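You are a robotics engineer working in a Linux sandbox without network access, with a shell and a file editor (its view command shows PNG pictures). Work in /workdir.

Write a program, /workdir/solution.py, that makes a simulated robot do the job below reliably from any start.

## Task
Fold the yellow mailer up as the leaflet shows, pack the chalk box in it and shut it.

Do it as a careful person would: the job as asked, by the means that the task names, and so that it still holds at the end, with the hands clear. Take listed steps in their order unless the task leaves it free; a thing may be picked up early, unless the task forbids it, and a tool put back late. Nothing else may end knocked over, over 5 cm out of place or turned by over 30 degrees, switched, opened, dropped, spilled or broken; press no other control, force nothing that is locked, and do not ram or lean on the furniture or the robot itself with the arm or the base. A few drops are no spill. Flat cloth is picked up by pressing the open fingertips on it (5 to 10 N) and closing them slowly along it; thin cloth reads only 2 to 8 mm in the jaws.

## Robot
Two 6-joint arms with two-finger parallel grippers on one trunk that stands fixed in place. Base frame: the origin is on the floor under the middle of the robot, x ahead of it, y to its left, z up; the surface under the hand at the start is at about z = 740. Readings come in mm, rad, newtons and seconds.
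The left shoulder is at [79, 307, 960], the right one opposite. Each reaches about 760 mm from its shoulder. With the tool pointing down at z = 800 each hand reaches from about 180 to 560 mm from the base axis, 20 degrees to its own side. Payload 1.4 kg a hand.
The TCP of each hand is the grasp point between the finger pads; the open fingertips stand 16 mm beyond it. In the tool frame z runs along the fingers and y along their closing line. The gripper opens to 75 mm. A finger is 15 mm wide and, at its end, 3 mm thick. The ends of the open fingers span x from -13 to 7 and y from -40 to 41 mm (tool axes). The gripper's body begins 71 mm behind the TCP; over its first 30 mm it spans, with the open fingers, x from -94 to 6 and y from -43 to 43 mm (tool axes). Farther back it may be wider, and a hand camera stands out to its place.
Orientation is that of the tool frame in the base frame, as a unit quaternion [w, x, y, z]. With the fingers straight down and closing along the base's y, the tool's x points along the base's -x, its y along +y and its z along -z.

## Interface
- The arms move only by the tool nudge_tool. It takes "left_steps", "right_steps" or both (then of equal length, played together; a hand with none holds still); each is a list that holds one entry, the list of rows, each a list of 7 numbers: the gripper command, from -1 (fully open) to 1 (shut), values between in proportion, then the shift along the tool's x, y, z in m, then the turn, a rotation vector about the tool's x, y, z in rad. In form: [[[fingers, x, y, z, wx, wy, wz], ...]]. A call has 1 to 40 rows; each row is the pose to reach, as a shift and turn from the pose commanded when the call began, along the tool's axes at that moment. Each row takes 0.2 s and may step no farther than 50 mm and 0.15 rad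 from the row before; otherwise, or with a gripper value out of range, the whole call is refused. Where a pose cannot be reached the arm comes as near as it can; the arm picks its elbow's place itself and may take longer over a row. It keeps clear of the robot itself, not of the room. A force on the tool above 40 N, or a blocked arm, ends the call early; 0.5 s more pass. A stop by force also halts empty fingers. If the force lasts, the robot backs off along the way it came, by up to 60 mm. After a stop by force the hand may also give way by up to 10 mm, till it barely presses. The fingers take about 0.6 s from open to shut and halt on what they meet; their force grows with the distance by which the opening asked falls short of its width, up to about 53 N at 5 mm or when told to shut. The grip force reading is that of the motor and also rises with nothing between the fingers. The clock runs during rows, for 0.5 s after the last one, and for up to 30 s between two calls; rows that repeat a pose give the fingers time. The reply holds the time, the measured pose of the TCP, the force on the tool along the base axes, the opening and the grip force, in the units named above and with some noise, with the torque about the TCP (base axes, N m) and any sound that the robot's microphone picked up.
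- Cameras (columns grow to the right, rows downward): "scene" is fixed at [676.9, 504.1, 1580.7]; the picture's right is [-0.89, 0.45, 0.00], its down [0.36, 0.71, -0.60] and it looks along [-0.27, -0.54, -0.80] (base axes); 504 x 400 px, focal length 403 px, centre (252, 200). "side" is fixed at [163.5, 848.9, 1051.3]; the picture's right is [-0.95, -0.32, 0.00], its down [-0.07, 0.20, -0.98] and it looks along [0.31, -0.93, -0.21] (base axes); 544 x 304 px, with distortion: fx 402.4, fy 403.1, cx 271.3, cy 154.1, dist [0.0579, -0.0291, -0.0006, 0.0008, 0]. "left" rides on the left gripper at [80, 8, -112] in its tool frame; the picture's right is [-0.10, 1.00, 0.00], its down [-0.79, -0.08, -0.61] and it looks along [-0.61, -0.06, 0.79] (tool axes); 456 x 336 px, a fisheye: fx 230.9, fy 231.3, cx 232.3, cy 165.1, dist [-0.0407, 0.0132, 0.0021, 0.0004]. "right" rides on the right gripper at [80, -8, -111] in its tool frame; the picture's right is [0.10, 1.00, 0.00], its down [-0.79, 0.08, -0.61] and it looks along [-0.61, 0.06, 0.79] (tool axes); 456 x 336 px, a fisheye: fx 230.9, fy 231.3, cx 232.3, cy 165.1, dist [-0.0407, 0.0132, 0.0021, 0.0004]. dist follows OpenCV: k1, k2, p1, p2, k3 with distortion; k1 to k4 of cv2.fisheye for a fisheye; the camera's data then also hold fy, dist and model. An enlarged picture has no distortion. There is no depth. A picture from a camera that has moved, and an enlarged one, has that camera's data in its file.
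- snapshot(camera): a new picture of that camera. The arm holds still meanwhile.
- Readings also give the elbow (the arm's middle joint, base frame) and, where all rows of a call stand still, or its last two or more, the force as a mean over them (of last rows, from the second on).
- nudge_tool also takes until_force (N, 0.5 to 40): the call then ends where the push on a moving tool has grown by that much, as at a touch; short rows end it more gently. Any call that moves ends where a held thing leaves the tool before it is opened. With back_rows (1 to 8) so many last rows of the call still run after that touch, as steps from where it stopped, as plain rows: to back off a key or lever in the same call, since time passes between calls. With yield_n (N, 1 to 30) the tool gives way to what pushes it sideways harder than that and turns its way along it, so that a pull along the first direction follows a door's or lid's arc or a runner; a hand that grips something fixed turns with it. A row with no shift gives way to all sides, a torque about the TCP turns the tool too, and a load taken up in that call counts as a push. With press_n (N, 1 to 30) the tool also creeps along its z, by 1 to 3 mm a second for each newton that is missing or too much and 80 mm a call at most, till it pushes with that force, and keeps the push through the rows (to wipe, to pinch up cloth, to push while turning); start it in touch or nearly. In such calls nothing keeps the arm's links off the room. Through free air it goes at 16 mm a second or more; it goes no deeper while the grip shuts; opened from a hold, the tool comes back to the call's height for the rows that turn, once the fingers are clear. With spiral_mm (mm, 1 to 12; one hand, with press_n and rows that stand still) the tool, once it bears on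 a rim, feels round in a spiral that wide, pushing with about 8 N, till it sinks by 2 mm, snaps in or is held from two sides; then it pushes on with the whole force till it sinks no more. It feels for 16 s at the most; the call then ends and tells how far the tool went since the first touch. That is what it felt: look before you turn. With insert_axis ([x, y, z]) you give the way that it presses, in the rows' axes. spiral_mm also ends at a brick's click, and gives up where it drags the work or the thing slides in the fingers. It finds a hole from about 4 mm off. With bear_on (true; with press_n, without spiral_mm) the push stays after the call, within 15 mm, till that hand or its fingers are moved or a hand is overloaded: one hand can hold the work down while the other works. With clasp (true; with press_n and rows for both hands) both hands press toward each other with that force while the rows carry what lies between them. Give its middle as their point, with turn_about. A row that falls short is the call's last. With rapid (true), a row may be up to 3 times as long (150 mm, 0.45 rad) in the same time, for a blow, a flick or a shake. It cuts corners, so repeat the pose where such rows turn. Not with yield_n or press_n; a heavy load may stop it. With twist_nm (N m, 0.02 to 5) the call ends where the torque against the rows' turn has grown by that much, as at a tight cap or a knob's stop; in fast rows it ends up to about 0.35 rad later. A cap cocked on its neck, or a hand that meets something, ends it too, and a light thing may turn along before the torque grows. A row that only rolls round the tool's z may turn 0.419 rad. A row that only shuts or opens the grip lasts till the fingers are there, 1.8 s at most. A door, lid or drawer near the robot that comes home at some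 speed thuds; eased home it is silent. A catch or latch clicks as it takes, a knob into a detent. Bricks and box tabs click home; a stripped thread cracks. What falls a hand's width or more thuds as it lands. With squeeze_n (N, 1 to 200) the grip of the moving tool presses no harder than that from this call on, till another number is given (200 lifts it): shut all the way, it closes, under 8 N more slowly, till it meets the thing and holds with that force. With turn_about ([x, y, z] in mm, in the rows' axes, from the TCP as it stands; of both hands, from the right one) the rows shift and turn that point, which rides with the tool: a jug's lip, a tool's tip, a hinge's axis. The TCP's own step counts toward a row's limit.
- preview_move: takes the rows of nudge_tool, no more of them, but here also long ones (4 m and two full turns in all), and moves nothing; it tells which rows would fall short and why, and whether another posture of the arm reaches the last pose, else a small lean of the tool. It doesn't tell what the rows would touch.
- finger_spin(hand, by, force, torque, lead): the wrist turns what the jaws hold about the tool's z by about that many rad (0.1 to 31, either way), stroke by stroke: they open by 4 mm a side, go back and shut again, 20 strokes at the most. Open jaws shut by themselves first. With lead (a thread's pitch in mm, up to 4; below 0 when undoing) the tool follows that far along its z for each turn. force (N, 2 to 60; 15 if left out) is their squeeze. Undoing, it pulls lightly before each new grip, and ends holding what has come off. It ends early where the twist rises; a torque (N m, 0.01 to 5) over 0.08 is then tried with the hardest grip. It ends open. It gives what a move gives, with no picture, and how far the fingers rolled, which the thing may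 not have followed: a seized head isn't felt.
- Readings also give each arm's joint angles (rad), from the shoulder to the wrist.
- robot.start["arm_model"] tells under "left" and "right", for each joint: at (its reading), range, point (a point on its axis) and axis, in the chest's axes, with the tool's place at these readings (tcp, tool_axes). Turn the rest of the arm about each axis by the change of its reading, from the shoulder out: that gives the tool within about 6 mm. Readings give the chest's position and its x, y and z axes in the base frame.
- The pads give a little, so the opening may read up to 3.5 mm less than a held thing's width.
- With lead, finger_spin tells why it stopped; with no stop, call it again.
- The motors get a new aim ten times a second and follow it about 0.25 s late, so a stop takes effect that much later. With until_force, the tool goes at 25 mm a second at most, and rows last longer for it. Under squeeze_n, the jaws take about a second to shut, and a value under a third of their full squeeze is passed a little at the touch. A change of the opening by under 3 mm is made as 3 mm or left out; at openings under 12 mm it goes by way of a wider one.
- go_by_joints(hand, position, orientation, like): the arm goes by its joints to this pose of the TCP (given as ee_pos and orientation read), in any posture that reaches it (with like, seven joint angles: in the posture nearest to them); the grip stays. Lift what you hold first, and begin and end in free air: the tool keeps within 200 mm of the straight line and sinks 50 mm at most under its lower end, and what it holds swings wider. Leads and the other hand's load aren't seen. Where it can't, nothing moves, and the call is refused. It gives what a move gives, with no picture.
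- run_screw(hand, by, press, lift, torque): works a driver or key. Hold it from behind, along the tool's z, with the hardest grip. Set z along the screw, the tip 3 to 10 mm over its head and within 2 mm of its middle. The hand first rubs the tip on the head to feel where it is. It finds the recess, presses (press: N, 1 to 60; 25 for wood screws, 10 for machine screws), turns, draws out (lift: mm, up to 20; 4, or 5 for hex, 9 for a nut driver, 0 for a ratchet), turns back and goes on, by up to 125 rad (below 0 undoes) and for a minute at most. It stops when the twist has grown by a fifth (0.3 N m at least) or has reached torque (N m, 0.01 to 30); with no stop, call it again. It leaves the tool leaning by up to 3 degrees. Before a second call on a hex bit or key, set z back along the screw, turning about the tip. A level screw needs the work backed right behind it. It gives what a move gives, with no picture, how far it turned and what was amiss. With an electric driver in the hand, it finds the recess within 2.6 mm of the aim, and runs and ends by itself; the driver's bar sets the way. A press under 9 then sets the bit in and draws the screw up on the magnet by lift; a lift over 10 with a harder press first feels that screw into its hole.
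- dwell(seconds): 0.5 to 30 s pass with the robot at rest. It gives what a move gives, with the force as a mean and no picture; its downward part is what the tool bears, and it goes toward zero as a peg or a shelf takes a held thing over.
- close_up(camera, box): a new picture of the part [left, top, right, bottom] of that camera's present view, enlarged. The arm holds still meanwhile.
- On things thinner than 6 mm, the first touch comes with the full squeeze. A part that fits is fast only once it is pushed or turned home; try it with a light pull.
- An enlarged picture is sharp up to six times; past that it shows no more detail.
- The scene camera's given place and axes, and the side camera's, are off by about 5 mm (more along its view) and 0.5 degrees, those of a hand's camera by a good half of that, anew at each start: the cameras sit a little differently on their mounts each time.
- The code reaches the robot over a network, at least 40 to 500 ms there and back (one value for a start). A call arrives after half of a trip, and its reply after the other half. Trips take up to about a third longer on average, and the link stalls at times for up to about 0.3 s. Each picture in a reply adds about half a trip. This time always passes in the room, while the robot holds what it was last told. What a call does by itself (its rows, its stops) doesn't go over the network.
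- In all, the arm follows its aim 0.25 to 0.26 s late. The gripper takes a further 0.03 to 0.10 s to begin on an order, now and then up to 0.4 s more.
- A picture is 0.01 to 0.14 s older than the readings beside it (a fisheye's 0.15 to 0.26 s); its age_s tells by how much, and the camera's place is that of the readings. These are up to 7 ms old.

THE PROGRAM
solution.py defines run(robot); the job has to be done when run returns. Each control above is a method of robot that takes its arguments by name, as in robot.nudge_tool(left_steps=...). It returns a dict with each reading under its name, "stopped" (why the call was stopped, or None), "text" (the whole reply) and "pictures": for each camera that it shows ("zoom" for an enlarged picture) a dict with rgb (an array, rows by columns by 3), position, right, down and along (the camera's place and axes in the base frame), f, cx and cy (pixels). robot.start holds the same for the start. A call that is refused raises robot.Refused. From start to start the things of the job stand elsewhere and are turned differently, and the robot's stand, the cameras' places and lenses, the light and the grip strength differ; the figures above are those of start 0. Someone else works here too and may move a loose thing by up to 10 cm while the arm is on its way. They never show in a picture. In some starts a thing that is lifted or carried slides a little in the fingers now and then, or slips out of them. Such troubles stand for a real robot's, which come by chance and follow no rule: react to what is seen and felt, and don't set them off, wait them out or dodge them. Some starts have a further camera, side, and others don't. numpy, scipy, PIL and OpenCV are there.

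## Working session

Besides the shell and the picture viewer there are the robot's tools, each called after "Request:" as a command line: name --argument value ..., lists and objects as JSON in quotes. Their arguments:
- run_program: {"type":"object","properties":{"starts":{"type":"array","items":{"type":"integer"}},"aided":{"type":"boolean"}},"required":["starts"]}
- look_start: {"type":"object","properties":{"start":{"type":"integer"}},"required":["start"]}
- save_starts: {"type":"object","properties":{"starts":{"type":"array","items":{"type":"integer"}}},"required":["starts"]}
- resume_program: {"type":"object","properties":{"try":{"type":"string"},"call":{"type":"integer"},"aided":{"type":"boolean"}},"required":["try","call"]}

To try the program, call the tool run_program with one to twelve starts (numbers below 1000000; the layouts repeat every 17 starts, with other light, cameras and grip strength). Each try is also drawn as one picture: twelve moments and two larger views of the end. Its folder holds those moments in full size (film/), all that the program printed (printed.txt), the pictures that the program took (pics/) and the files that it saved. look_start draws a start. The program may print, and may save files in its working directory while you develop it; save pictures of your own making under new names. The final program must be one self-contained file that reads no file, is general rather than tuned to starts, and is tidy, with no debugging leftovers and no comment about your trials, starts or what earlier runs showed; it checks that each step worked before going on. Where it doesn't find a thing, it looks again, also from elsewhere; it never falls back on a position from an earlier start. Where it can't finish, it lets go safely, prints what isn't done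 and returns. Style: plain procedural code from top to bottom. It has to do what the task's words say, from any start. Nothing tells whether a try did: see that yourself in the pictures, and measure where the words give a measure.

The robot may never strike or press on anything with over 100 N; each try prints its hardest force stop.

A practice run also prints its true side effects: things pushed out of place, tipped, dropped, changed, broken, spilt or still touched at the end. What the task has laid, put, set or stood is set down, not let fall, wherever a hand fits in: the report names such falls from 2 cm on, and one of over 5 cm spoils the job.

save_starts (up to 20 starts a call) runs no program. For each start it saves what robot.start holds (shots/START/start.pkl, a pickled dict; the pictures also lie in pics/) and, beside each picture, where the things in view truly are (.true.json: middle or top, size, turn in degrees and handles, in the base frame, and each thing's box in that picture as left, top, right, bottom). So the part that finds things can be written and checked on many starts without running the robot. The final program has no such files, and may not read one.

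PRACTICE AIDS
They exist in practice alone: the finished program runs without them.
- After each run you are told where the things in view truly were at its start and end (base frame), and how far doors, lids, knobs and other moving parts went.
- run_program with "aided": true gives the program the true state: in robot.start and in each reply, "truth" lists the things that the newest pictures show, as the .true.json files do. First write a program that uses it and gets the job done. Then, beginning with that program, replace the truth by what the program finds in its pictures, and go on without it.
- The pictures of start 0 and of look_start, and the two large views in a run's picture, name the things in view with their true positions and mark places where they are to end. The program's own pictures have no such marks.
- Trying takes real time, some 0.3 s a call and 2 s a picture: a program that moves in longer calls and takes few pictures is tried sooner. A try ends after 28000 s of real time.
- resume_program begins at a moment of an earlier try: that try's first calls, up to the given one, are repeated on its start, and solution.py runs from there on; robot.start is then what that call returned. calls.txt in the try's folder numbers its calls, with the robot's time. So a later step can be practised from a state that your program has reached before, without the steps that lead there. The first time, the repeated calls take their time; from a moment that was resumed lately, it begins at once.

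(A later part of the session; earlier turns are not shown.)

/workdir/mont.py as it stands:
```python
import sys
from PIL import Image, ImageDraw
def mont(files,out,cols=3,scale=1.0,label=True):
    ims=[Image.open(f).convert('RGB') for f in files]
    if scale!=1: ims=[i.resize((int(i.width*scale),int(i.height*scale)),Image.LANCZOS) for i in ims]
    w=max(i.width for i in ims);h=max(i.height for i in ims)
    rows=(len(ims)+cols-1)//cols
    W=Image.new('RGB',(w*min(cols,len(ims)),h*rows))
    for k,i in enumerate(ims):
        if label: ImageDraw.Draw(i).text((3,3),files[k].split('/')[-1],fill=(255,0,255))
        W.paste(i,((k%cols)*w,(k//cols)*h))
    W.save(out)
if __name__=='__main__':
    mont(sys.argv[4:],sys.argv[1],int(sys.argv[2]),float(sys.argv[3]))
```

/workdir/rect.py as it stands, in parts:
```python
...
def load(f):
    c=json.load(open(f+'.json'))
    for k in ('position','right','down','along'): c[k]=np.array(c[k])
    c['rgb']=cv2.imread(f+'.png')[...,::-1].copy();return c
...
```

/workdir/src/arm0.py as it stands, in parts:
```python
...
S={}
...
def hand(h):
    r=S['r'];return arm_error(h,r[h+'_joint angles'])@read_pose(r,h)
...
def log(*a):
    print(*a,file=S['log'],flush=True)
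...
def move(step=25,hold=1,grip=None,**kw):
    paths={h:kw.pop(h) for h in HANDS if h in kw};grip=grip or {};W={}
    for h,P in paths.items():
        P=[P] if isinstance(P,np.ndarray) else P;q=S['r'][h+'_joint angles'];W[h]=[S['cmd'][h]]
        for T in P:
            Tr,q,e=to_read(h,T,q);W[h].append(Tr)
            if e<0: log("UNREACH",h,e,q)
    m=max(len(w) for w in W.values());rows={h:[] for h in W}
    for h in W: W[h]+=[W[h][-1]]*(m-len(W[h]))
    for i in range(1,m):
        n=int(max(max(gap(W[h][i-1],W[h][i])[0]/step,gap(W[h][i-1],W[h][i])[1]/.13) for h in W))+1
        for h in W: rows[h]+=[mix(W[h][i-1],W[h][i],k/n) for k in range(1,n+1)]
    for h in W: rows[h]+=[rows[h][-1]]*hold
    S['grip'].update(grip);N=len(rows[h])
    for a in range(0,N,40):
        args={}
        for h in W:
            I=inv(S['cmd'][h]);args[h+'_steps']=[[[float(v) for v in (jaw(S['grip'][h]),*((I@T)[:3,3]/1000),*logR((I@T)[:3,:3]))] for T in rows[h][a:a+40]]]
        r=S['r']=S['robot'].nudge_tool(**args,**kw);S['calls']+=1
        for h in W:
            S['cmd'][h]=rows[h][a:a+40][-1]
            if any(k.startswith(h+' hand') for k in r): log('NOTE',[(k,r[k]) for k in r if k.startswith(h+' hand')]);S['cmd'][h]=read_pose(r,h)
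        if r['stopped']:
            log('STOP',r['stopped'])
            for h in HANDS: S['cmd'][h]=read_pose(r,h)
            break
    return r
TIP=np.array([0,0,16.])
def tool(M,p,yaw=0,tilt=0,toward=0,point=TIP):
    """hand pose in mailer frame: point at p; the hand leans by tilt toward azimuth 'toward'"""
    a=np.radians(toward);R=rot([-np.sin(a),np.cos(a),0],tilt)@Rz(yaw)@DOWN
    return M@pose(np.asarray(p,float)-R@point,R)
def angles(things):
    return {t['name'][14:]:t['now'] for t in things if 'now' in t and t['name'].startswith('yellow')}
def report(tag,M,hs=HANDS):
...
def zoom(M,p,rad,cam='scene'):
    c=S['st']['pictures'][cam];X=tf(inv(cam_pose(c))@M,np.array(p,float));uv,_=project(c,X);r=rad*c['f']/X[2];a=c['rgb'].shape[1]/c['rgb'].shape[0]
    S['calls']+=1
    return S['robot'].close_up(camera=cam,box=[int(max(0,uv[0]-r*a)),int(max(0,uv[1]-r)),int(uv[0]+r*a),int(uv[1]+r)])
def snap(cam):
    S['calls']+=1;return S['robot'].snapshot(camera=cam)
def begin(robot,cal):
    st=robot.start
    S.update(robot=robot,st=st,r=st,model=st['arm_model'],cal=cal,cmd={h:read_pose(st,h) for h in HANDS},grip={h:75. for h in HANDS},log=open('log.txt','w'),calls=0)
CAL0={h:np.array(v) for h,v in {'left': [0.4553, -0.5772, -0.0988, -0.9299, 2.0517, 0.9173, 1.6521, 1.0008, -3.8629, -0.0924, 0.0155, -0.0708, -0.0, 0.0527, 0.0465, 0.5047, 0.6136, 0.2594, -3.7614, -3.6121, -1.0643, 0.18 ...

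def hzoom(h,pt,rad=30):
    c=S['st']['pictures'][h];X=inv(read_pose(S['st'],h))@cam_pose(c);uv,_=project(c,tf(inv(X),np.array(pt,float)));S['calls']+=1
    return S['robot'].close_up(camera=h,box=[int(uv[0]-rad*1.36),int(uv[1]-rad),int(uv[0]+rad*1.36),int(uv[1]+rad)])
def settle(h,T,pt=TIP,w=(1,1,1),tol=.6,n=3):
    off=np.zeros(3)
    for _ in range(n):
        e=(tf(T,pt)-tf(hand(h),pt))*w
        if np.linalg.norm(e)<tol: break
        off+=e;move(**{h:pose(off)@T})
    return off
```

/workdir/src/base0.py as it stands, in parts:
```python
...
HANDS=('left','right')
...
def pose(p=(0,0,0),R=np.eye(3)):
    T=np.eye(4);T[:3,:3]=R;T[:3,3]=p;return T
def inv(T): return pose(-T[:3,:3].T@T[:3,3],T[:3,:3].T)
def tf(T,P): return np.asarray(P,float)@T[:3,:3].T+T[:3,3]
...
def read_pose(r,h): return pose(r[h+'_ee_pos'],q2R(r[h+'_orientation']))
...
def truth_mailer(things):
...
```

```bash
cd /workdir; cat runs/014_start0/log.txt; ls runs/014_start0/pics; python3 mont.py /tmp/m.png 2 1 runs/014_start0/pics/*zoom.png
```

```text
3 hold |  | M[ 0.2 -0.3  1. ] y-73.0 t0
8 landed f[  1.2 202.7   1.4] lag[-1.9 -0.4 -4.4] |  | M[0.5 0.6 1. ] y-73.0 t0
9 push f[ -0.5 200.6   1.6] lag[ -0.1 -13.4  -0.9] |  | M[0.5 0.6 1. ] y-73.0 t0
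10 lift f[ -4.9 200.5   2.9] lag[  4.  -14.1   6.9] |  | M[0.5 0.6 1. ] y-73.0 t0
11 lift f[ -0.7 186.9  13. ] lag[-0.1 -2.8  3.4] |  | M[0.5 0.6 1. ] y-73.0 t0
12 lift f[ -0.7 185.6  20.7] lag[ 0.1 -2.5  3.6] |  | M[0.5 0.6 1. ] y-73.0 t0
13 tilt f[ -0.5 182.8  24.1] lag[-0.   0.1  0. ] |  | M[0.5 0.6 1. ] y-73.0 t0
14 in f[ -0.7 165.6  22.7] lag[ 0.8 -0.7 -0.8] |  | M[0.5 0.6 1. ] y-73.0 t0
16 in f[ -0.5 140.9  17.7] lag[ 0.6 -1.1  0.2] |  | M[0.5 0.6 1. ] y-73.0 t0
17 arc 30 f[ -0.2 133.   20.2] lag[ 0.3 -1.1  1.5] |  | M[0.5 0.6 1. ] y-73.0 t0
18 back f[  0.1 134.2  14.3] lag[ 0.1  1.2 -0.6] |  | M[0.5 0.6 1. ] y-73.0 t0
18 3s f[  0.1 134.2  14.3] lag[ 0.1  1.2 -0.6] |  | M[0.5 0.6 1. ] y-73.0 t0
19 arc 45 f[ -1.8 126.6  28.6] lag[ 1.7 -1.4  1.9] |  | M[0.5 0.6 1. ] y-73.0 t0
20 back f[  0.9 136.5   8. ] lag[-0.9  0.7 -0.6] |  | M[0.5 0.6 1. ] y-73.0 t0
20 3s f[  1.  136.5   7.9] lag[-1.   0.7 -0.5] |  | M[0.5 0.6 1. ] y-73.0 t0
21 arc 60 f[ -1.1 117.9  34.5] lag[ 1.  -1.4  2.6] |  | M[0.5 0.6 1. ] y-73.0 t0
22 back f[ -0.3 133.3  17.9] lag[0.3 0.7 0. ] |  | M[0.5 0.6 1. ] y-73.0 t0
22 3s f[ -0.4 133.4  17.9] lag[0.3 0.6 0. ] |  | M[0.8 1.6 1. ] y-73.0 t0
000_left.json
000_left.png
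000_right.json
000_right.png
000_scene.json
000_scene.png
000_side.json
000_side.png
019_zoom.json
019_zoom.png
034_zoom.json
034_zoom.png
```

View /tmp/m.png

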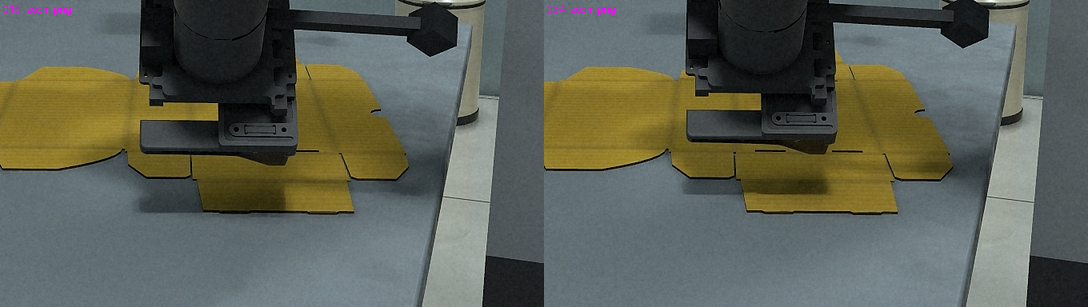

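```bash
cd /workdir
cat > src/e3.py <<'E'
def run(robot):
    begin(robot,CAL0);M=truth_mailer(robot.start['truth'])
    op=72
    pin=np.array([0,op/2,16]);
    L=lambda p,t=0,pt=pin:tool(M,p,yaw=-90,tilt=t,toward=0,point=pt)
    def rep(t):
        o=S['r']['left_opening']/2;H=inv(M)@hand('left')
        report(t+' in%s out%s op%.1f g%.0f z%s F%s'%(tf(H,[0,o,16]),tf(H,[0,-o,16]),2*o,S['r']['left_grip_force'],np.degrees(H[:2,2]),np.array(S['r']['left_ft_force'])@M[:3,:3]),M,())
    move(left=L([-39,30,110]),grip=dict(left=op));snap('left')
    move(left=L([-39,30,8]),step=20);o=pose(settle('left',L([-39,30,8]),pin,(1,1,0)));rep('hover')
    move(left=o@L([-39,30,-32]),step=8);rep('pressed')
    move(left=o@L([-39,30,-32]),grip=dict(left=0),squeeze_n=8,hold=6);rep('shut')
    prev=0
    for t in (3,6,10,15,20,26,32,38):
        w=S['r']['left_opening']/2
        move(left=[o@L([-39,30,-32],a,np.array([0,w,16])) for a in np.linspace(prev,t,5)[1:]]);rep('roll %d'%t);prev=t
        if t in (10,26): hzoom('left',[0,-w,16],45)
    T=S['cmd']['left']
    move(left=o@L([-39,30,-32],t,np.array([0,w,16])),grip=dict(left=2*w+12),hold=3);rep('open')
    move(left=o@L([-39,30,60],t,np.array([0,w,16])));rep('up')
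    S['r']=S['robot'].dwell(seconds=10.);rep('10s')
    zoom(M,[-50,0,20],110)
E
cat src/base0.py src/model0.py src/arm0.py src/e3.py > solution.py
```

```text
(no output)
```

Request:
run_program --starts '[0]' --aided true

```text
start 0: the program ran to its end; ended at 46 s after 20 calls; force stops 0; side effects: none; picture: runs/015_start0/film.png
truly, at the start (base frame, mm): yellow mailer middle [360.0, -37.0, 741.0], turned -73.0 degrees; chalk box middle [449.0, -312.0, 752.0], turned -96.0 degrees; yellow mailer inside top [363.0, -36.0, 742.0], turned -73.0 degrees; yellow mailer right front ear middle [318.0, -173.0, 741.0], turned to -0.0 degrees (shut 90.0, open 0.0); bed knob middle [284.0, 565.0, 753.0], turned 90.0 degrees; yellow mailer right inner wall middle [413.0, -207.0, 741.0], turned to 0.0 degrees (shut 90.0, open 0.0); yellow mailer right wall top middle [404.0, -180.0, 741.0], turned to 0.0 degrees (shut 90.0, open 0.0); yellow mailer right outer wall middle [396.0, -153.0, 741.0], turned to 0.0 degrees (shut 90.0, open 0.0); bed knob middle [324.0, 615.0, 753.0], turned 90.0 degrees; yellow mailer front wall middle [282.0, -61.0, 741.0], turned to 0.0 degrees (shut 90.0, open 0.0); tennis ball middle [537.0, 387.0, 773.0], turned 82.0 degrees; yellow mailer right back ear middle [471.0, -125.0, 741.0], turned to 0.0 degrees (shut 90.0, open 0.0); crown board middle [474.0, 575.0, 744.0], turned -89.0 degrees; shelf divider middle [314.0, 690.0, 767.0], turned -85.0 degrees; yellow mailer back wall middle [438.0, -12.0, 741.0], turned to -0.0 degrees (shut 90.0, open 0.0); yellow mailer left inner wall middle [307.0, 133.0, 741.0], turned to 0.0 degrees (shut 90.0, open 0.0)
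truly, at the end (base frame, mm): yellow mailer middle [354.0, -38.0, 741.0], turned -73.0 degrees; chalk box middle [449.0, -312.0, 752.0], turned -96.0 degrees; yellow mailer inside top [358.0, -37.0, 742.0], turned -73.0 degrees; yellow mailer front wall middle [276.0, -62.0, 742.0], turned to 1.6 degrees (shut 90.0, open 0.0); yellow mailer left outer wall middle [319.0, 79.0, 741.0], turned to 0.0 degrees (shut 90.0, open 0.0); yellow mailer left front ear middle [243.0, 51.0, 742.0], turned to 0.0 degrees (shut 90.0, open 0.0); yellow mailer back wall middle [433.0, -14.0, 741.0], turned to -0.0 degrees (shut 90.0, open 0.0); yellow mailer left wall top middle [310.0, 106.0, 741.0], turned to -0.0 degrees (shut 90.0, open 0.0); yellow mailer left back ear middle [397.0, 98.0, 741.0], turned to 0.0 degrees (shut 90.0, open 0.0); yellow mailer left inner wall middle [302.0, 132.0, 741.0], turned to -0.0 degrees (shut 90.0, open 0.0); yellow mailer right outer wall middle [390.0, -155.0, 741.0], turned to 0.0 degrees (shut 90.0, open 0.0); yellow mailer right front ear middle [312.0, -174.0, 742.0], turned to -0.0 degrees (shut 90.0, open 0.0); yellow mailer right wall top middle [399.0, -182.0, 741.0], turned to -0.0 degrees (shut 90.0, open 0.0); yellow mailer right back ear middle [466.0, -127.0, 741.0], turned to 0.0 degrees (shut 90.0, open 0.0); yellow mailer lid middle [510.0, 10.0, 741.0], turned to 0.0 degrees (shut 90.0, open 0.0); yellow mailer left lid wing middle [481.0, 113.0, 741.0], turned to 0.0 degrees (shut 90.0, open 0.0)
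truly, parts that move: yellow mailer right front ear turns from 90 (shut) to 0 (open) degrees: -0 at the start, -0 to -0 on the way, -0 at the end; yellow mailer right inner wall turns from 90 (shut) to 0 (open) degrees: 0 at the start, 0 to 0 on the way, -0 at the end; yellow mailer right wall top turns from 90 (shut) to 0 (open) degrees: 0 at the start, 0 to 0 on the way, -0 at the end; yellow mailer right outer wall turns from 90 (shut) to 0 (open) degrees: 0 at the start, 0 to 0.2 on the way, 0 at the end; yellow mailer front wall turns from 90 (shut) to 0 (open) degrees: 0 at the start, 0 to 13.5 on the way, 1.6 at the end; yellow mailer right back ear turns from 90 (shut) to 0 (open) degrees: 0 at the start, 0 to 0 on the way, 0 at the end; yellow mailer back wall turns from 90 (shut) to 0 (open) degrees: -0 at the start, -0 to -0 on the way, -0 at the end; yellow mailer left inner wall turns from 90 (shut) to 0 (open) degrees: 0 at the start, 0 to 0 on the way, -0 at the end
```

```bash
cd /workdir; d=$(ls -d runs/*|tail -1); cat $d/log.txt; python3 mont.py /tmp/m.png 3 1 $d/pics/*zoom.png
```

```text
4 hover in[-38.9  29.5   9.2] out[-111.    29.4    9.1] op72.1 g0 z[0.1 0.2] F[ 0.7 -0.8 -0.2] |  | M[ 0.2 -0.3  1. ] y-73.0 t0
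5 pressed in[-37.3  28.8   0.4] out[-109.1   28.6   -1.1] op71.8 g0 z[1.2 0.5] F[-1.9  3.  14.1] |  | M[ 0.2 -0.3  1. ] y-73.0 t0
6 shut in[-39.9  28.2   0.5] out[-106.6   28.    -0.9] op66.7 g5 z[1.2 0.2] F[-2.5  1.7 13.7] | fw=0.6 | M[ 0.2 -0.3  1. ] y-73.0 t0
7 roll 3 in[-39.6  28.2   0.3] out[-106.3   27.9    1.5] op66.7 g5 z[-1.   0.2] F[-2.5  2.1 13.6] | fw=3.6 | M[ 0.2 -0.3  1. ] y-73.0 t0
8 roll 6 in[-40.9  28.    0.7] out[-105.2   27.7    6.3] op64.5 g9 z[-5.   0.5] F[-2.7  1.3 12.5] | fw=8.2 | M[ 1.2 -0.6  1. ] y-73.0 t0
9 roll 10 in[-41.2  28.    1.1] out[-104.3   27.6   11.2] op64.0 g8 z[-9.1  0.2] F[-2.3  2.3 11.9] | fw=13.5 | M[ 1.2 -0.6  1. ] y-73.0 t0
11 roll 15 in[-44.6  26.9   1.3] out[-89.9  26.3  12.7] op46.7 g0 z[-14.   -0.5] F[ 2.4 -4.7 10.9] | fw=1.5 | M[-1. -1.  1.] y-73.0 t0
12 roll 20 in[-50.2  25.6   1.4] out[-66.7  25.4   7.4] op17.6 g0 z[-19.3  -0.9] F[-1.9  5.5 10.6] | fw=1.5 | M[-4.5 -2.   1. ] y-73.0 t0
13 roll 26 in[-51.4  25.5   1. ] out[-51.4  25.5   1. ] op0.0 g8 z[-26.5  -1. ] F[-4.   5.2 11.1] | fw=1.5 | M[-7.6 -2.1  1. ] y-73.0 t0
15 roll 32 in[-50.2  25.7   1. ] out[-50.2  25.7   1. ] op0.0 g8 z[-32.9  -1.2] F[-3.5  2.8  8.9] | fw=1.5 | M[-7.6 -2.1  1. ] y-73.0 t0
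16 roll 38 in[-50.1  26.    1.2] out[-50.1  26.    1.2] op0.0 g8 z[-37.8  -1.4] F[-0.7  1.1  8.5] | fw=1.5 | M[-7.6 -2.1  1. ] y-73.0 t0
17 open in[-49.6  25.9   1.7] out[-57.9  25.4   9.3] op11.3 g0 z[-38.6  -1.3] F[-1.4  0.9  9.2] | fw=1.6 | M[-6.4 -1.4  1. ] y-73.0 t0
UNREACH left -0.1476236797948589 [ 0.7  1.3  0.   0.6  1.7  1.  -0.7]
NOTE [('left hand out of reach, approached as far as the arm can', 'row 3 (row 3: joint 4 at its end (1 is at the shoulder); short by 23.0 mm and 0.0 rad)')]
18 up in[-40.5  33.6   7.1] out[-49.7  33.3  14.6] op11.9 g0 z[-36.2   0.4] F[ 1.6 -3.  -1.3] | fw=1.6 | M[-5.8  0.5  1. ] y-73.0 t0
18 10s in[-40.   33.3   7.2] out[-49.2  33.   14.7] op11.9 g0 z[-36.1   0.4] F[ 1.2 -1.3 -1. ] | fw=1.6 | M[-5.8  0.5  1. ] y-73.0 t0
```

```bash
cd /workdir; cat > src/e3.py <<'E'
def run(robot):
    begin(robot,CAL0);M=truth_mailer(robot.start['truth'])
    op=72
    pin=np.array([0,op/2,16]);
    L=lambda p,t=0,pt=pin:tool(M,p,yaw=-90,tilt=t,toward=0,point=pt)
    def rep(t):
        o=S['r']['left_opening']/2;H=inv(M)@hand('left')
        report(t+' in%s out%s op%.1f g%.0f z%s'%(tf(H,[0,o,16]),tf(H,[0,-o,16]),2*o,S['r']['left_grip_force'],np.degrees(H[:2,2])),M,())
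    move(left=L([-39,30,110]),grip=dict(left=op));snap('left')
    for sq,n in ((8,4),(12,4),(5,4),(8,12)):
        M=truth_mailer(S['r']['truth'])
        move(left=L([-39,30,25]),step=20,grip=dict(left=op),squeeze_n=200);o=pose(settle('left',L([-39,30,25]),pin,(1,1,0)))
        move(left=o@L([-39,30,-32]),step=8);rep('pressed')
        move(left=o@L([-39,30,-32]),grip=dict(left=0),squeeze_n=sq,hold=1);rep('shut %d'%sq)
        w=S['r']['left_opening']/2;t=28
        move(left=[o@L([-39,30,-32],a,np.array([0,w,16])) for a in np.linspace(0,t,n+1)[1:]],hold=0);rep('roll')
        move(left=o@L([-39,30,-32],t,np.array([0,w,16])),grip=dict(left=75),hold=1,squeeze_n=200);rep('open')
        move(left=o@L([-39,30,30],t-8,np.array([0,w,16])));rep('up')
        if angles(S['r']['truth'])['front wall']>6: break
    for k in range(3):
        S['r']=S['robot'].dwell(seconds=5.);rep('5s')
E
cat src/base0.py src/model0.py src/arm0.py src/e3.py > solution.py
```

```text
(no output)
```

Request:
run_program --starts '[0]' --aided true

```text
start 0: the program ran to its end; ended at 58 s after 23 calls; force stops 0; side effects: none; picture: runs/016_start0/film.png
truly, at the start (base frame, mm): yellow mailer middle [360.0, -37.0, 741.0], turned -73.0 degrees; chalk box middle [449.0, -312.0, 752.0], turned -96.0 degrees; yellow mailer inside top [363.0, -36.0, 742.0], turned -73.0 degrees; yellow mailer right front ear middle [318.0, -173.0, 741.0], turned to -0.0 degrees (shut 90.0, open 0.0); bed knob middle [284.0, 565.0, 753.0], turned 90.0 degrees; yellow mailer right inner wall middle [413.0, -207.0, 741.0], turned to 0.0 degrees (shut 90.0, open 0.0); yellow mailer right wall top middle [404.0, -180.0, 741.0], turned to 0.0 degrees (shut 90.0, open 0.0);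 yellow mailer right outer wall middle [396.0, -153.0, 741.0], turned to 0.0 degrees (shut 90.0, open 0.0); bed knob middle [324.0, 615.0, 753.0], turned 90.0 degrees; yellow mailer front wall middle [282.0, -61.0, 741.0], turned to 0.0 degrees (shut 90.0, open 0.0); tennis ball middle [537.0, 387.0, 773.0], turned 82.0 degrees; yellow mailer right back ear middle [471.0, -125.0, 741.0], turned to 0.0 degrees (shut 90.0, open 0.0); crown board middle [474.0, 575.0, 744.0], turned -89.0 degrees; shelf divider middle [314.0, 690.0, 767.0], turned -85.0 degrees; yellow mailer back wall middle [438.0, -12.0, 741.0], turned to -0.0 degrees (shut 90.0, open 0.0); yellow mailer left inner wall middle [307.0, 133.0, 741.0], turned to 0.0 degrees (shut 90.0, open 0.0)
truly, at the end (base frame, mm): yellow mailer middle [357.0, -38.0, 741.0], turned -72.0 degrees; chalk box middle [449.0, -312.0, 752.0], turned -96.0 degrees; yellow mailer inside top [360.0, -37.0, 742.0], turned -72.0 degrees; yellow mailer front wall middle [279.0, -62.0, 745.0], turned to 8.6 degrees (shut 90.0, open 0.0); yellow mailer left front ear middle [245.0, 51.0, 745.0], turned to 0.0 degrees (shut 90.0, open 0.0); yellow mailer left outer wall middle [320.0, 79.0, 741.0], turned to 0.0 degrees (shut 90.0, open 0.0); yellow mailer left wall top middle [311.0, 106.0, 741.0], turned to -0.0 degrees (shut 90.0, open 0.0); yellow mailer back wall middle [435.0, -13.0, 741.0], turned to -0.0 degrees (shut 90.0, open 0.0); yellow mailer right front ear middle [316.0, -174.0, 745.0], turned to 0.0 degrees (shut 90.0, open 0.0); yellow mailer left inner wall middle [303.0, 132.0, 741.0], turned to -0.0 degrees (shut 90.0, open 0.0); yellow mailer right outer wall middle [393.0, -154.0, 741.0], turned to 0.0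 degrees (shut 90.0, open 0.0); yellow mailer left back ear middle [398.0, 99.0, 741.0], turned to 0.0 degrees (shut 90.0, open 0.0); yellow mailer right wall top middle [402.0, -181.0, 741.0], turned to -0.0 degrees (shut 90.0, open 0.0); yellow mailer right back ear middle [469.0, -126.0, 741.0], turned to 0.0 degrees (shut 90.0, open 0.0); yellow mailer right inner wall middle [410.0, -208.0, 741.0], turned to -0.0 degrees (shut 90.0, open 0.0); yellow mailer lid middle [512.0, 11.0, 741.0], turned to 0.0 degrees (shut 90.0, open 0.0)
truly, parts that move: yellow mailer right front ear turns from 90 (shut) to 0 (open) degrees: -0 at the start, -0 to -0 on the way, 0 at the end; yellow mailer right inner wall turns from 90 (shut) to 0 (open) degrees: 0 at the start, 0 to 0 on the way, -0 at the end; yellow mailer right wall top turns from 90 (shut) to 0 (open) degrees: 0 at the start, 0 to 0 on the way, -0 at the end; yellow mailer right outer wall turns from 90 (shut) to 0 (open) degrees: 0 at the start, 0 to 0.1 on the way, 0 at the end; yellow mailer front wall turns from 90 (shut) to 0 (open) degrees: 0 at the start, 0 to 8.6 on the way, 8.6 at the end; yellow mailer right back ear turns from 90 (shut) to 0 (open) degrees: 0 at the start, 0 to 0 on the way, 0 at the end; yellow mailer back wall turns from 90 (shut) to 0 (open) degrees: -0 at the start, -0 to -0 on the way, -0 at the end; yellow mailer left inner wall turns from 90 (shut) to 0 (open) degrees: 0 at the start, 0 to 0 on the way, -0 at the end
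```

```bash
cd /workdir; d=$(ls -d runs/*|tail -1); cat $d/log.txt
```

```text
7 pressed in[-37.8  30.1   0.6] out[-109.6   29.8   -1. ] op71.8 g0 z[1.3 0.3] |  | M[ 0.2 -0.4  1. ] y-73.0 t0
8 shut 8 in[-39.6  29.6   0.6] out[-107.3   29.4   -1.1] op67.8 g6 z[1.4 0.5] |  | M[ 0.2 -0.4  1. ] y-73.0 t0
9 roll in[-44.2  28.    1.7] out[-88.2  27.1  24.8] op49.7 g0 z[-26.6  -0.7] | fw=1.6 | M[-2.  -0.7  1. ] y-73.0 t0
10 open in[-44.2  28.1   1.5] out[-108.6   26.1   38.9] op74.5 g0 z[-28.8  -0.7] | fw=1.6 | M[-3.2 -1.4  1. ] y-72.0 t0
11 up in[-37.3  32.8  26. ] out[-107.7   32.5   52.1] op75.1 g0 z[-19.9   0.5] | fw=1.6 | M[-2.9 -0.5  1. ] y-73.0 t0
16 pressed in[-37.7  28.3   0.4] out[-109.5   27.8   -1.2] op71.8 g0 z[1.3 0.3] | fw=1.6 | M[ 0.1 -0.2  1. ] y-73.0 t0
17 shut 12 in[-40.7  27.9   0.5] out[-107.1   27.7   -1.1] op66.4 g9 z[1.3 0.6] | fw=1.8 | M[ 0.1 -0.2  1. ] y-72.0 t0
18 roll in[-47.3  26.1   2.4] out[-89.   25.3  25.2] op47.5 g0 z[-27.4  -1.2] | fw=8.6 | M[-1.2 -0.8  1. ] y-72.0 t0
19 open in[-47.6  26.4   1.6] out[-111.1   24.7   39.9] op74.2 g0 z[-29.5  -0.6] | fw=8.6 | M[-1.2 -0.8  1. ] y-72.0 t0
20 up in[-34.8  31.3  26. ] out[-104.9   30.8   52.1] op74.8 g0 z[-20.    0.3] | fw=8.6 | M[ 0.1 -0.2  1. ] y-72.0 t0
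20 5s in[-35.   31.2  26. ] out[-105.1   30.8   52.1] op74.8 g0 z[-20.    0.3] | fw=8.6 | M[ 0.1 -0.2  1. ] y-72.0 t0
20 5s in[-35.1  31.2  26. ] out[-105.2   30.7   52.1] op74.8 g0 z[-20.    0.3] | fw=8.6 | M[ 0.1 -0.2  1. ] y-72.0 t0
20 5s in[-35.2  31.2  26.1] out[-105.3   30.7   52.2] op74.8 g0 z[-20.    0.3] | fw=8.6 | M[ 0.1 -0.2  1. ] y-72.0 t0
```

```bash
cd /workdir
cat > src/e3.py <<'E'
def run(robot):
    begin(robot,CAL0);M=truth_mailer(robot.start['truth'])
    op=72
    L=lambda p,t=0,w=op/2:tool(M,p,yaw=-90,tilt=t,toward=0,point=np.array([0,w,16]))
    def rep(t):
        o=S['r']['left_opening']/2;H=inv(M)@hand('left')
        report(t+' in%s out%s op%.1f g%.0f z%s'%(tf(H,[0,o,16]),tf(H,[0,-o,16]),2*o,S['r']['left_grip_force'],np.degrees(H[:2,2])),M,())
    move(left=L([-39,30,110]),grip=dict(left=op));snap('left')
    for k in range(6):
        M=truth_mailer(S['r']['truth']);th=angles(S['r']['truth'])['front wall']
        if th>88: break
        ui=-39 if th<25 else -46;op=min(72,ui+56+52*np.cos(np.radians(th))+8)
        move(left=L([ui,30,25],0,op/2),step=20,grip=dict(left=op),squeeze_n=200);o=pose(settle('left',L([ui,30,25],0,op/2),np.array([0,op/2,16]),(1,1,0)))
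        move(left=o@L([ui,30,-42],0,op/2),step=8)
        move(left=o@L([ui,30,-42],0,op/2),grip=dict(left=0),squeeze_n=17,hold=1);rep('shut')
        t0=0
        for t in (9,18,27):
            w=S['r']['left_opening']/2
            move(left=[o@L([ui,30,-42],a,w) for a in np.linspace(t0,t,4)[1:]],hold=0);rep('roll');t0=t
            if angles(S['r']['truth'])['front wall']>112: break
        w=S['r']['left_opening']/2
        move(left=o@L([ui,30,-42],t,w),grip=dict(left=min(75,2*w+35)),hold=1,squeeze_n=200)
        move(left=o@L([ui,30,25],5,w));rep('up')
E
cat src/base0.py src/model0.py src/arm0.py src/e3.py > solution.py
```

```text
(no output)
```

Request:
run_program --starts '[0]' --aided true

```text
start 0: the program ran to its end; ended at 126 s after 62 calls; force stops 0; side effects: none; picture: runs/017_start0/film.png
truly, at the start (base frame, mm): yellow mailer middle [360.0, -37.0, 741.0], turned -73.0 degrees; chalk box middle [449.0, -312.0, 752.0], turned -96.0 degrees; yellow mailer inside top [363.0, -36.0, 742.0], turned -73.0 degrees; yellow mailer right front ear middle [318.0, -173.0, 741.0], turned to -0.0 degrees (shut 90.0, open 0.0); bed knob middle [284.0, 565.0, 753.0], turned 90.0 degrees; yellow mailer right inner wall middle [413.0, -207.0, 741.0], turned to 0.0 degrees (shut 90.0, open 0.0); yellow mailer right wall top middle [404.0, -180.0, 741.0], turned to 0.0 degrees (shut 90.0, open 0.0); yellow mailer right outer wall middle [396.0, -153.0, 741.0], turned to 0.0 degrees (shut 90.0, open 0.0); bed knob middle [324.0, 615.0, 753.0], turned 90.0 degrees; yellow mailer front wall middle [282.0, -61.0, 741.0], turned to 0.0 degrees (shut 90.0, open 0.0); tennis ball middle [537.0, 387.0, 773.0], turned 82.0 degrees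; yellow mailer right back ear middle [471.0, -125.0, 741.0], turned to 0.0 degrees (shut 90.0, open 0.0); crown board middle [474.0, 575.0, 744.0], turned -89.0 degrees; shelf divider middle [314.0, 690.0, 767.0], turned -85.0 degrees; yellow mailer back wall middle [438.0, -12.0, 741.0], turned to -0.0 degrees (shut 90.0, open 0.0); yellow mailer left inner wall middle [307.0, 133.0, 741.0], turned to 0.0 degrees (shut 90.0, open 0.0)
truly, at the end (base frame, mm): yellow mailer middle [410.0, -14.0, 741.0], turned -74.0 degrees; chalk box middle [449.0, -312.0, 752.0], turned -96.0 degrees; yellow mailer inside top [413.0, -13.0, 742.0], turned -74.0 degrees; yellow mailer front wall middle [332.0, -37.0, 748.0], turned to 16.2 degrees (shut 90.0, open 0.0); yellow mailer left front ear middle [300.0, 76.0, 748.0], turned to 0.1 degrees (shut 90.0, open 0.0); yellow mailer left outer wall middle [375.0, 103.0, 741.0], turned to 0.1 degrees (shut 90.0, open 0.0); yellow mailer left wall top middle [367.0, 130.0, 741.0], turned to -0.0 degrees (shut 90.0, open 0.0); yellow mailer right front ear middle [366.0, -150.0, 748.0], turned to 0.1 degrees (shut 90.0, open 0.0); yellow mailer back wall middle [488.0, 9.0, 741.0], turned to -0.0 degrees (shut 90.0, open 0.0); yellow mailer left inner wall middle [360.0, 157.0, 741.0], turned to -0.0 degrees (shut 90.0, open 0.0); yellow mailer right outer wall middle [444.0, -132.0, 741.0], turned to 0.2 degrees (shut 90.0, open 0.0); yellow mailer left back ear middle [454.0, 121.0, 741.0], turned to 0.1 degrees (shut 90.0, open 0.0); yellow mailer right wall top middle [452.0, -159.0, 741.0], turned to -0.1 degrees (shut 90.0, open 0.0); yellow mailer right back ear middle [520.0, -105.0, 741.0], turned to 0.2 degrees (shut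 90.0, open 0.0); yellow mailer right inner wall middle [459.0, -185.0, 741.0], turned to -0.0 degrees (shut 90.0, open 0.0); yellow mailer lid middle [566.0, 31.0, 741.0], turned to 0.0 degrees (shut 90.0, open 0.0)
truly, parts that move: yellow mailer right front ear turns from 90 (shut) to 0 (open) degrees: -0 at the start, -0 to 0.1 on the way, 0.1 at the end; yellow mailer right inner wall turns from 90 (shut) to 0 (open) degrees: 0 at the start, 0 to 0 on the way, -0 at the end; yellow mailer right wall top turns from 90 (shut) to 0 (open) degrees: 0 at the start, -0.1 to 0 on the way, -0.1 at the end; yellow mailer right outer wall turns from 90 (shut) to 0 (open) degrees: 0 at the start, 0 to 0.2 on the way, 0.2 at the end; yellow mailer front wall turns from 90 (shut) to 0 (open) degrees: 0 at the start, 0 to 46.3 on the way, 16.2 at the end; yellow mailer right back ear turns from 90 (shut) to 0 (open) degrees: 0 at the start, 0 to 0.2 on the way, 0.2 at the end; yellow mailer back wall turns from 90 (shut) to 0 (open) degrees: -0 at the start, -3.1 to -0 on the way, -0 at the end; yellow mailer left inner wall turns from 90 (shut) to 0 (open) degrees: 0 at the start, 0 to 0 on the way, -0 at the end
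```

```bash
cd /workdir; d=$(ls -d runs/*|tail -1); cat $d/log.txt
```

```text
8 shut in[-42.4  29.6  -0. ] out[-107.7   29.7   -1.5] op65.3 g15 z[1.3 0.8] |  | M[-0.7 -0.1  1. ] y-73.0 t0
9 roll in[-44.7  29.8   0.4] out[-106.2   29.6    9.2] op62.1 g11 z[-8.1  1.1] | fw=11.9 | M[-0.7 -0.1  1. ] y-73.0 t0
10 roll in[-51.5  29.6   0.9] out[-93.2  28.6  15. ] op44.0 g0 z[-18.2  -0. ] | fw=3.6 | M[-1. -1.  1.] y-73.0 t0
11 roll in[-59.5  26.7   1.5] out[-59.5  26.7   1.5] op0.0 g40 z[-26.6  -1. ] | fw=3.7 | M[-7.4 -1.2  1. ] y-72.0 t0
13 up in[-23.7  31.5  20.2] out[-58.6  31.5  23.7] op35.1 g0 z[-5.7  0.3] | fw=3.7 | M[0.5 0.6 1. ] y-73.0 t0
16 shut in[-40.1  28.3   0.1] out[-107.6   28.3   -1.5] op67.5 g14 z[1.3 0.6] | fw=3.6 | M[-0.4  0.1  1. ] y-73.0 t0
17 roll in[-48.2  28.1   0.7] out[-105.8   27.6    9.8] op58.3 g13 z[-9.   0.4] | fw=15.1 | M[-0.4  0.1  1. ] y-73.0 t0
18 roll in[-54.5  27.7   0.8] out[-95.9  26.8  15.8] op44.0 g0 z[-19.5  -0.4] | fw=2.5 | M[ 2.5 -0.7  1. ] y-73.0 t0
19 roll in[-61.7  25.4   1.7] out[-62.   25.4   1.9] op0.3 g0 z[-27.8  -1.2] | fw=3.6 | M[-2.9 -1.2  1. ] y-73.0 t0
21 up in[-22.2  33.   20.8] out[-57.2  32.9  24.2] op35.1 g0 z[-5.6  0.5] | fw=3.8 | M[17.   2.2  1. ] y-74.0 t0
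27 shut in[-39.7  27.2   0.1] out[-106.9   27.1   -1.5] op67.2 g15 z[1.3 0.6] | fw=4.1 | M[-0.1  0.2  1. ] y-74.0 t0
28 roll in[-44.1  27.4   0.3] out[-105.5   27.     9.6] op62.1 g10 z[-8.6  0.5] | fw=15.2 | M[-0.1  0.2  1. ] y-74.0 t0
29 roll in[-52.   26.9   1. ] out[-99.9  26.3  17.9] op50.8 g6 z[-19.1  -0.1] | fw=23.2 | M[ 2.7 -0.6  1. ] y-74.0 t0
30 roll in[-53.1  26.9   2.2] out[-94.   26.1  25.6] op47.2 g15 z[-28.4   0. ] | fw=33.0 | M[ 3.7 -0.9  1. ] y-74.0 t0
32 up in[-23.3  30.7  20.7] out[-98.   30.2  27.8] op75.1 g0 z[-5.4  0. ] | fw=9.4 | M[7.1 0.2 1. ] y-74.0 t0
37 shut in[-40.7  27.4   0.1] out[-106.6   27.2   -1.5] op65.9 g13 z[1.4 0.7] | fw=9.4 | M[-0.2 -0.6  1. ] y-74.0 t0
38 roll in[-43.2  27.5   0.4] out[-104.9   27.2    9.8] op62.4 g12 z[-8.6  0.8] | fw=22.5 | M[-0.2 -0.6  1. ] y-74.0 t0
39 roll in[-52.   26.4   1.1] out[-98.2  25.9  17.1] op48.9 g3 z[-18.7   0. ] | fw=25.0 | M[ 4.9 -1.   1. ] y-74.0 t0
40 roll in[-52.1  26.7   1.9] out[-93.4  26.   25.3] op47.5 g15 z[-28.2  -0.4] | fw=34.0 | M[ 4.9 -1.   1. ] y-74.0 t0
42 up in[-26.2  31.3  18.7] out[-100.9   31.1   26.4] op75.1 g0 z[-5.8  0.5] | fw=10.0 | M[21.5  2.6  1. ] y-73.0 t0
48 shut in[-45.5  28.   -0.1] out[-106.    28.2   -1.6] op60.5 g14 z[1.5 1.1] | fw=10.1 | M[-0.6  0.2  1. ] y-73.0 t0
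49 roll in[-48.2  28.4   0.8] out[-103.9   28.2   10.2] op56.4 g8 z[-9.5  0.8] | fw=23.3 | M[-0.6  0.2  1. ] y-73.0 t0
50 roll in[-54.7  28.4   1. ] out[-99.9  27.7  17.4] op48.1 g14 z[-19.6   0.6] | fw=32.7 | M[ 1.1 -1.4  1. ] y-73.0 t0
51 roll in[-55.   28.4   2.2] out[-95.2  27.5  25.9] op46.7 g15 z[-29.1   0. ] | fw=43.7 | M[ 1.3 -0.4  1. ] y-73.0 t0
53 up in[-24.   29.7  20.7] out[-98.8  29.3  27.6] op75.1 g0 z[-5.3 -0.1] | fw=12.5 | M[4.8 0.7 1. ] y-74.0 t0
57 shut in[-48.   27.7  -0.1] out[-105.5   27.8   -1.2] op57.5 g14 z[1.1 1. ] | fw=13.2 | M[-0.4  0.1  1. ] y-74.0 t0
58 roll in[-53.2  27.5   0.9] out[-101.8   27.3    9.8] op49.4 g6 z[-10.3   0.6] | fw=25.7 | M[ 0.6 -0.2  1. ] y-73.0 t0
59 roll in[-54.1  28.2   1. ] out[-98.6  27.7  17.7] op47.5 g15 z[-20.1   0.4] | fw=36.2 | M[ 0.6 -0.2  1. ] y-73.0 t0
60 roll in[-54.7  28.1   2.2] out[-94.7  27.4  25.7] op46.4 g14 z[-29.    0.3] | fw=46.3 | M[ 1.5 -0.5  1. ] y-73.0 t0
62 up in[-24.8  31.5  19.3] out[-99.2  31.1  26.5] op74.8 g0 z[-5.5  0.3] | fw=16.2 | M[3.4 2.1 1. ] y-74.0 t0
```

```bash
cd /workdir
python3 - <<'E'
s=open('src/arm0.py').read()
s=s.replace("""    st=robot.start
    S.update(robot=robot,st=st,r=st,model=st['arm_model'],cal=cal,cmd={h:read_pose(st,h) for h in HANDS},grip={h:75. for h in HANDS},log=open('log.txt','w'),calls=0)
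""","""    r=st=robot.start
    if 'arm_model' not in st or st['clock']>0: st=pickle.load(open('/workdir/shots/0/start.pkl','rb'))
    S.update(robot=robot,st=st,r=r,model=st['arm_model'],cal=cal,cmd={h:read_pose(r,h) for h in HANDS},grip={h:75. for h in HANDS},log=open('log.txt','w'),calls=0,hist={})
    if r['clock']>0:
        import glob
        for f in sorted(glob.glob('/workdir/runs/*/hist.pkl'))[::-1]:
            H=pickle.load(open(f,'rb'));k=[t for t in H if abs(t-r['clock'])<.06]
            if k: S.update(H[k[0]]);log('resumed',f);break
        else: log('no history')
""")
s=s.replace("""        if r['stopped']:
            log('STOP',r['stopped'])
            for h in HANDS: S['cmd'][h]=read_pose(r,h)
            break
""","""        if r['stopped']:
            log('STOP',r['stopped'])
            for h in HANDS: S['cmd'][h]=read_pose(r,h)
        S['hist'][r['clock']]=dict(cmd=dict(S['cmd']),grip=dict(S['grip']),calls=S['calls']);pickle.dump(S['hist'],open('hist.pkl','wb'))
        if r['stopped']: break
""")
open('src/arm0.py','w').write(s)
E
cat > src/e3.py <<'E'
def run(robot):
    begin(robot,CAL0);M=truth_mailer(robot.start['truth'])
    def rep(t): report(t,M,('left',))
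    R=lambda p:tool(M,p,yaw=0,tilt=30,toward=-90)
    L=lambda p,t:tool(M,p,yaw=-90,tilt=t,toward=180)
    move(left=L([-60,50,90],0),grip=dict(left=0));snap('left')
    move(left=L([-125,50,50],45));move(left=L([-122,50,5],45))
    move(right=R([15,-70,60]),grip=dict(right=0))
    move(right=R([15,-70,5]));move(right=R([15,-70,-55]),step=10);report('hold',M,('right',))
    move(left=L([-100,50,5],45),step=5);rep('under')
    arc=lambda a:L([-56-40*np.cos(np.radians(a)),50,.8+40*np.sin(np.radians(a))],np.interp(a,[0,60,120,180],[45,45,20,0]))
    a0=8
    for a1,wait in ((70,0),(100,0),(100,10),(130,0),(160,0),(160,10),(190,0),(190,10)):
        move(left=[arc(a) for a in np.arange(a0+8,a1,10)]+[arc(a1)],step=10);rep('arc %d'%a1)
        if wait: S['r']=S['robot'].dwell(seconds=float(wait));rep('held')
        a0=max(a1*.3-5,10)
        move(left=[arc(a) for a in np.arange(a1-15,a0,-15)]+[arc(a0)],step=15);rep('back')
    S['r']=S['robot'].dwell(seconds=20.);rep('20s')
E
cat src/base0.py src/model0.py src/arm0.py src/e3.py > solution.py; tail -3 runs/017_start0/calls.txt
```

```text
60 122.1 s nudge_tool
61 124.8 s nudge_tool
62 126.2 s nudge_tool
```

Request:
resume_program --try "017_start0" --call 62 --aided true

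```text
start 0: the program ran to its end; ended at 237 s after 28 calls; force stops 0; side effects: present is still touched; picture: runs/018_start0/film.png
truly, at the start (base frame, mm): yellow mailer middle [360.0, -37.0, 741.0], turned -73.0 degrees; chalk box middle [449.0, -312.0, 752.0], turned -96.0 degrees; yellow mailer inside top [363.0, -36.0, 742.0], turned -73.0 degrees; yellow mailer right front ear middle [318.0, -173.0, 741.0], turned to -0.0 degrees (shut 90.0, open 0.0); bed knob middle [284.0, 565.0, 753.0], turned 90.0 degrees; yellow mailer right inner wall middle [413.0, -207.0, 741.0], turned to 0.0 degrees (shut 90.0, open 0.0); yellow mailer right wall top middle [404.0, -180.0, 741.0], turned to 0.0 degrees (shut 90.0, open 0.0); yellow mailer right outer wall middle [396.0, -153.0, 741.0], turned to 0.0 degrees (shut 90.0, open 0.0); bed knob middle [324.0, 615.0, 753.0], turned 90.0 degrees; yellow mailer front wall middle [282.0, -61.0, 741.0], turned to 0.0 degrees (shut 90.0, open 0.0); tennis ball middle [537.0, 387.0, 773.0], turned 82.0 degrees; yellow mailer right back ear middle [471.0, -125.0, 741.0], turned to 0.0 degrees (shut 90.0, open 0.0); crown board middle [474.0, 575.0, 744.0], turned -89.0 degrees; shelf divider middle [314.0, 690.0, 767.0], turned -85.0 degrees; yellow mailer back wall middle [438.0, -12.0, 741.0], turned to -0.0 degrees (shut 90.0, open 0.0); yellow mailer left inner wall middle [307.0, 133.0, 741.0], turned to 0.0 degrees (shut 90.0, open 0.0)
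truly, at the end (base frame, mm): yellow mailer middle [424.0, 2.0, 741.0], turned -82.0 degrees; chalk box middle [449.0, -312.0, 752.0], turned -96.0 degrees; yellow mailer inside top [428.0, 2.0, 742.0], turned -82.0 degrees; yellow mailer right outer wall middle [441.0, -119.0, 741.0], turned to 0.1 degrees (shut 90.0, open 0.0); yellow mailer front wall middle [345.0, -10.0, 751.0], turned to 23.2 degrees (shut 90.0, open 0.0); yellow mailer right wall top middle [445.0, -147.0, 741.0], turned to -0.1 degrees (shut 90.0, open 0.0); yellow mailer right back ear middle [520.0, -104.0, 741.0], turned to 0.2 degrees (shut 90.0, open 0.0); yellow mailer right inner wall middle [449.0, -175.0, 741.0], turned to -0.0 degrees (shut 90.0, open 0.0); yellow mailer right front ear middle [363.0, -126.0, 751.0], turned to 0.0 degrees (shut 90.0, open 0.0); yellow mailer left front ear middle [330.0, 107.0, 751.0], turned to 0.1 degrees (shut 90.0, open 0.0); yellow mailer back wall middle [505.0, 13.0, 741.0], turned to 0.0 degrees (shut 90.0, open 0.0); yellow mailer right lid wing middle [602.0, -81.0, 741.0], turned to 0.1 degrees (shut 90.0, open 0.0); yellow mailer left outer wall middle [407.0, 122.0, 741.0], turned to 0.1 degrees (shut 90.0, open 0.0); yellow mailer lid middle [585.0, 25.0, 741.0], turned to -0.0 degrees (shut 90.0, open 0.0); yellow mailer left wall top middle [403.0, 150.0, 741.0], turned to -0.0 degrees (shut 90.0, open 0.0); yellow mailer left inner wall middle [399.0, 178.0, 741.0], turned to -0.0 degrees (shut 90.0, open 0.0)
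truly, parts that move: yellow mailer right front ear turns from 90 (shut) to 0 (open) degrees: -0 at the start, -0 to 0.1 on the way, 0 at the end; yellow mailer right inner wall turns from 90 (shut) to 0 (open) degrees: 0 at the start, 0 to 0 on the way, -0 at the end; yellow mailer right wall top turns from 90 (shut) to 0 (open) degrees: 0 at the start, -0.1 to 0 on the way, -0.1 at the end; yellow mailer right outer wall turns from 90 (shut) to 0 (open) degrees: 0 at the start, 0 to 0.2 on the way, 0.1 at the end; yellow mailer front wall turns from 90 (shut) to 0 (open) degrees: 0 at the start, 0 to 49.9 on the way, 23.2 at the end; yellow mailer right back ear turns from 90 (shut) to 0 (open) degrees: 0 at the start, 0 to 0.2 on the way, 0.2 at the end; yellow mailer back wall turns from 90 (shut) to 0 (open) degrees: -0 at the start, -3.1 to -0 on the way, 0 at the end; yellow mailer left inner wall turns from 90 (shut) to 0 (open) degrees: 0 at the start, 0 to 0 on the way, -0 at the end
```

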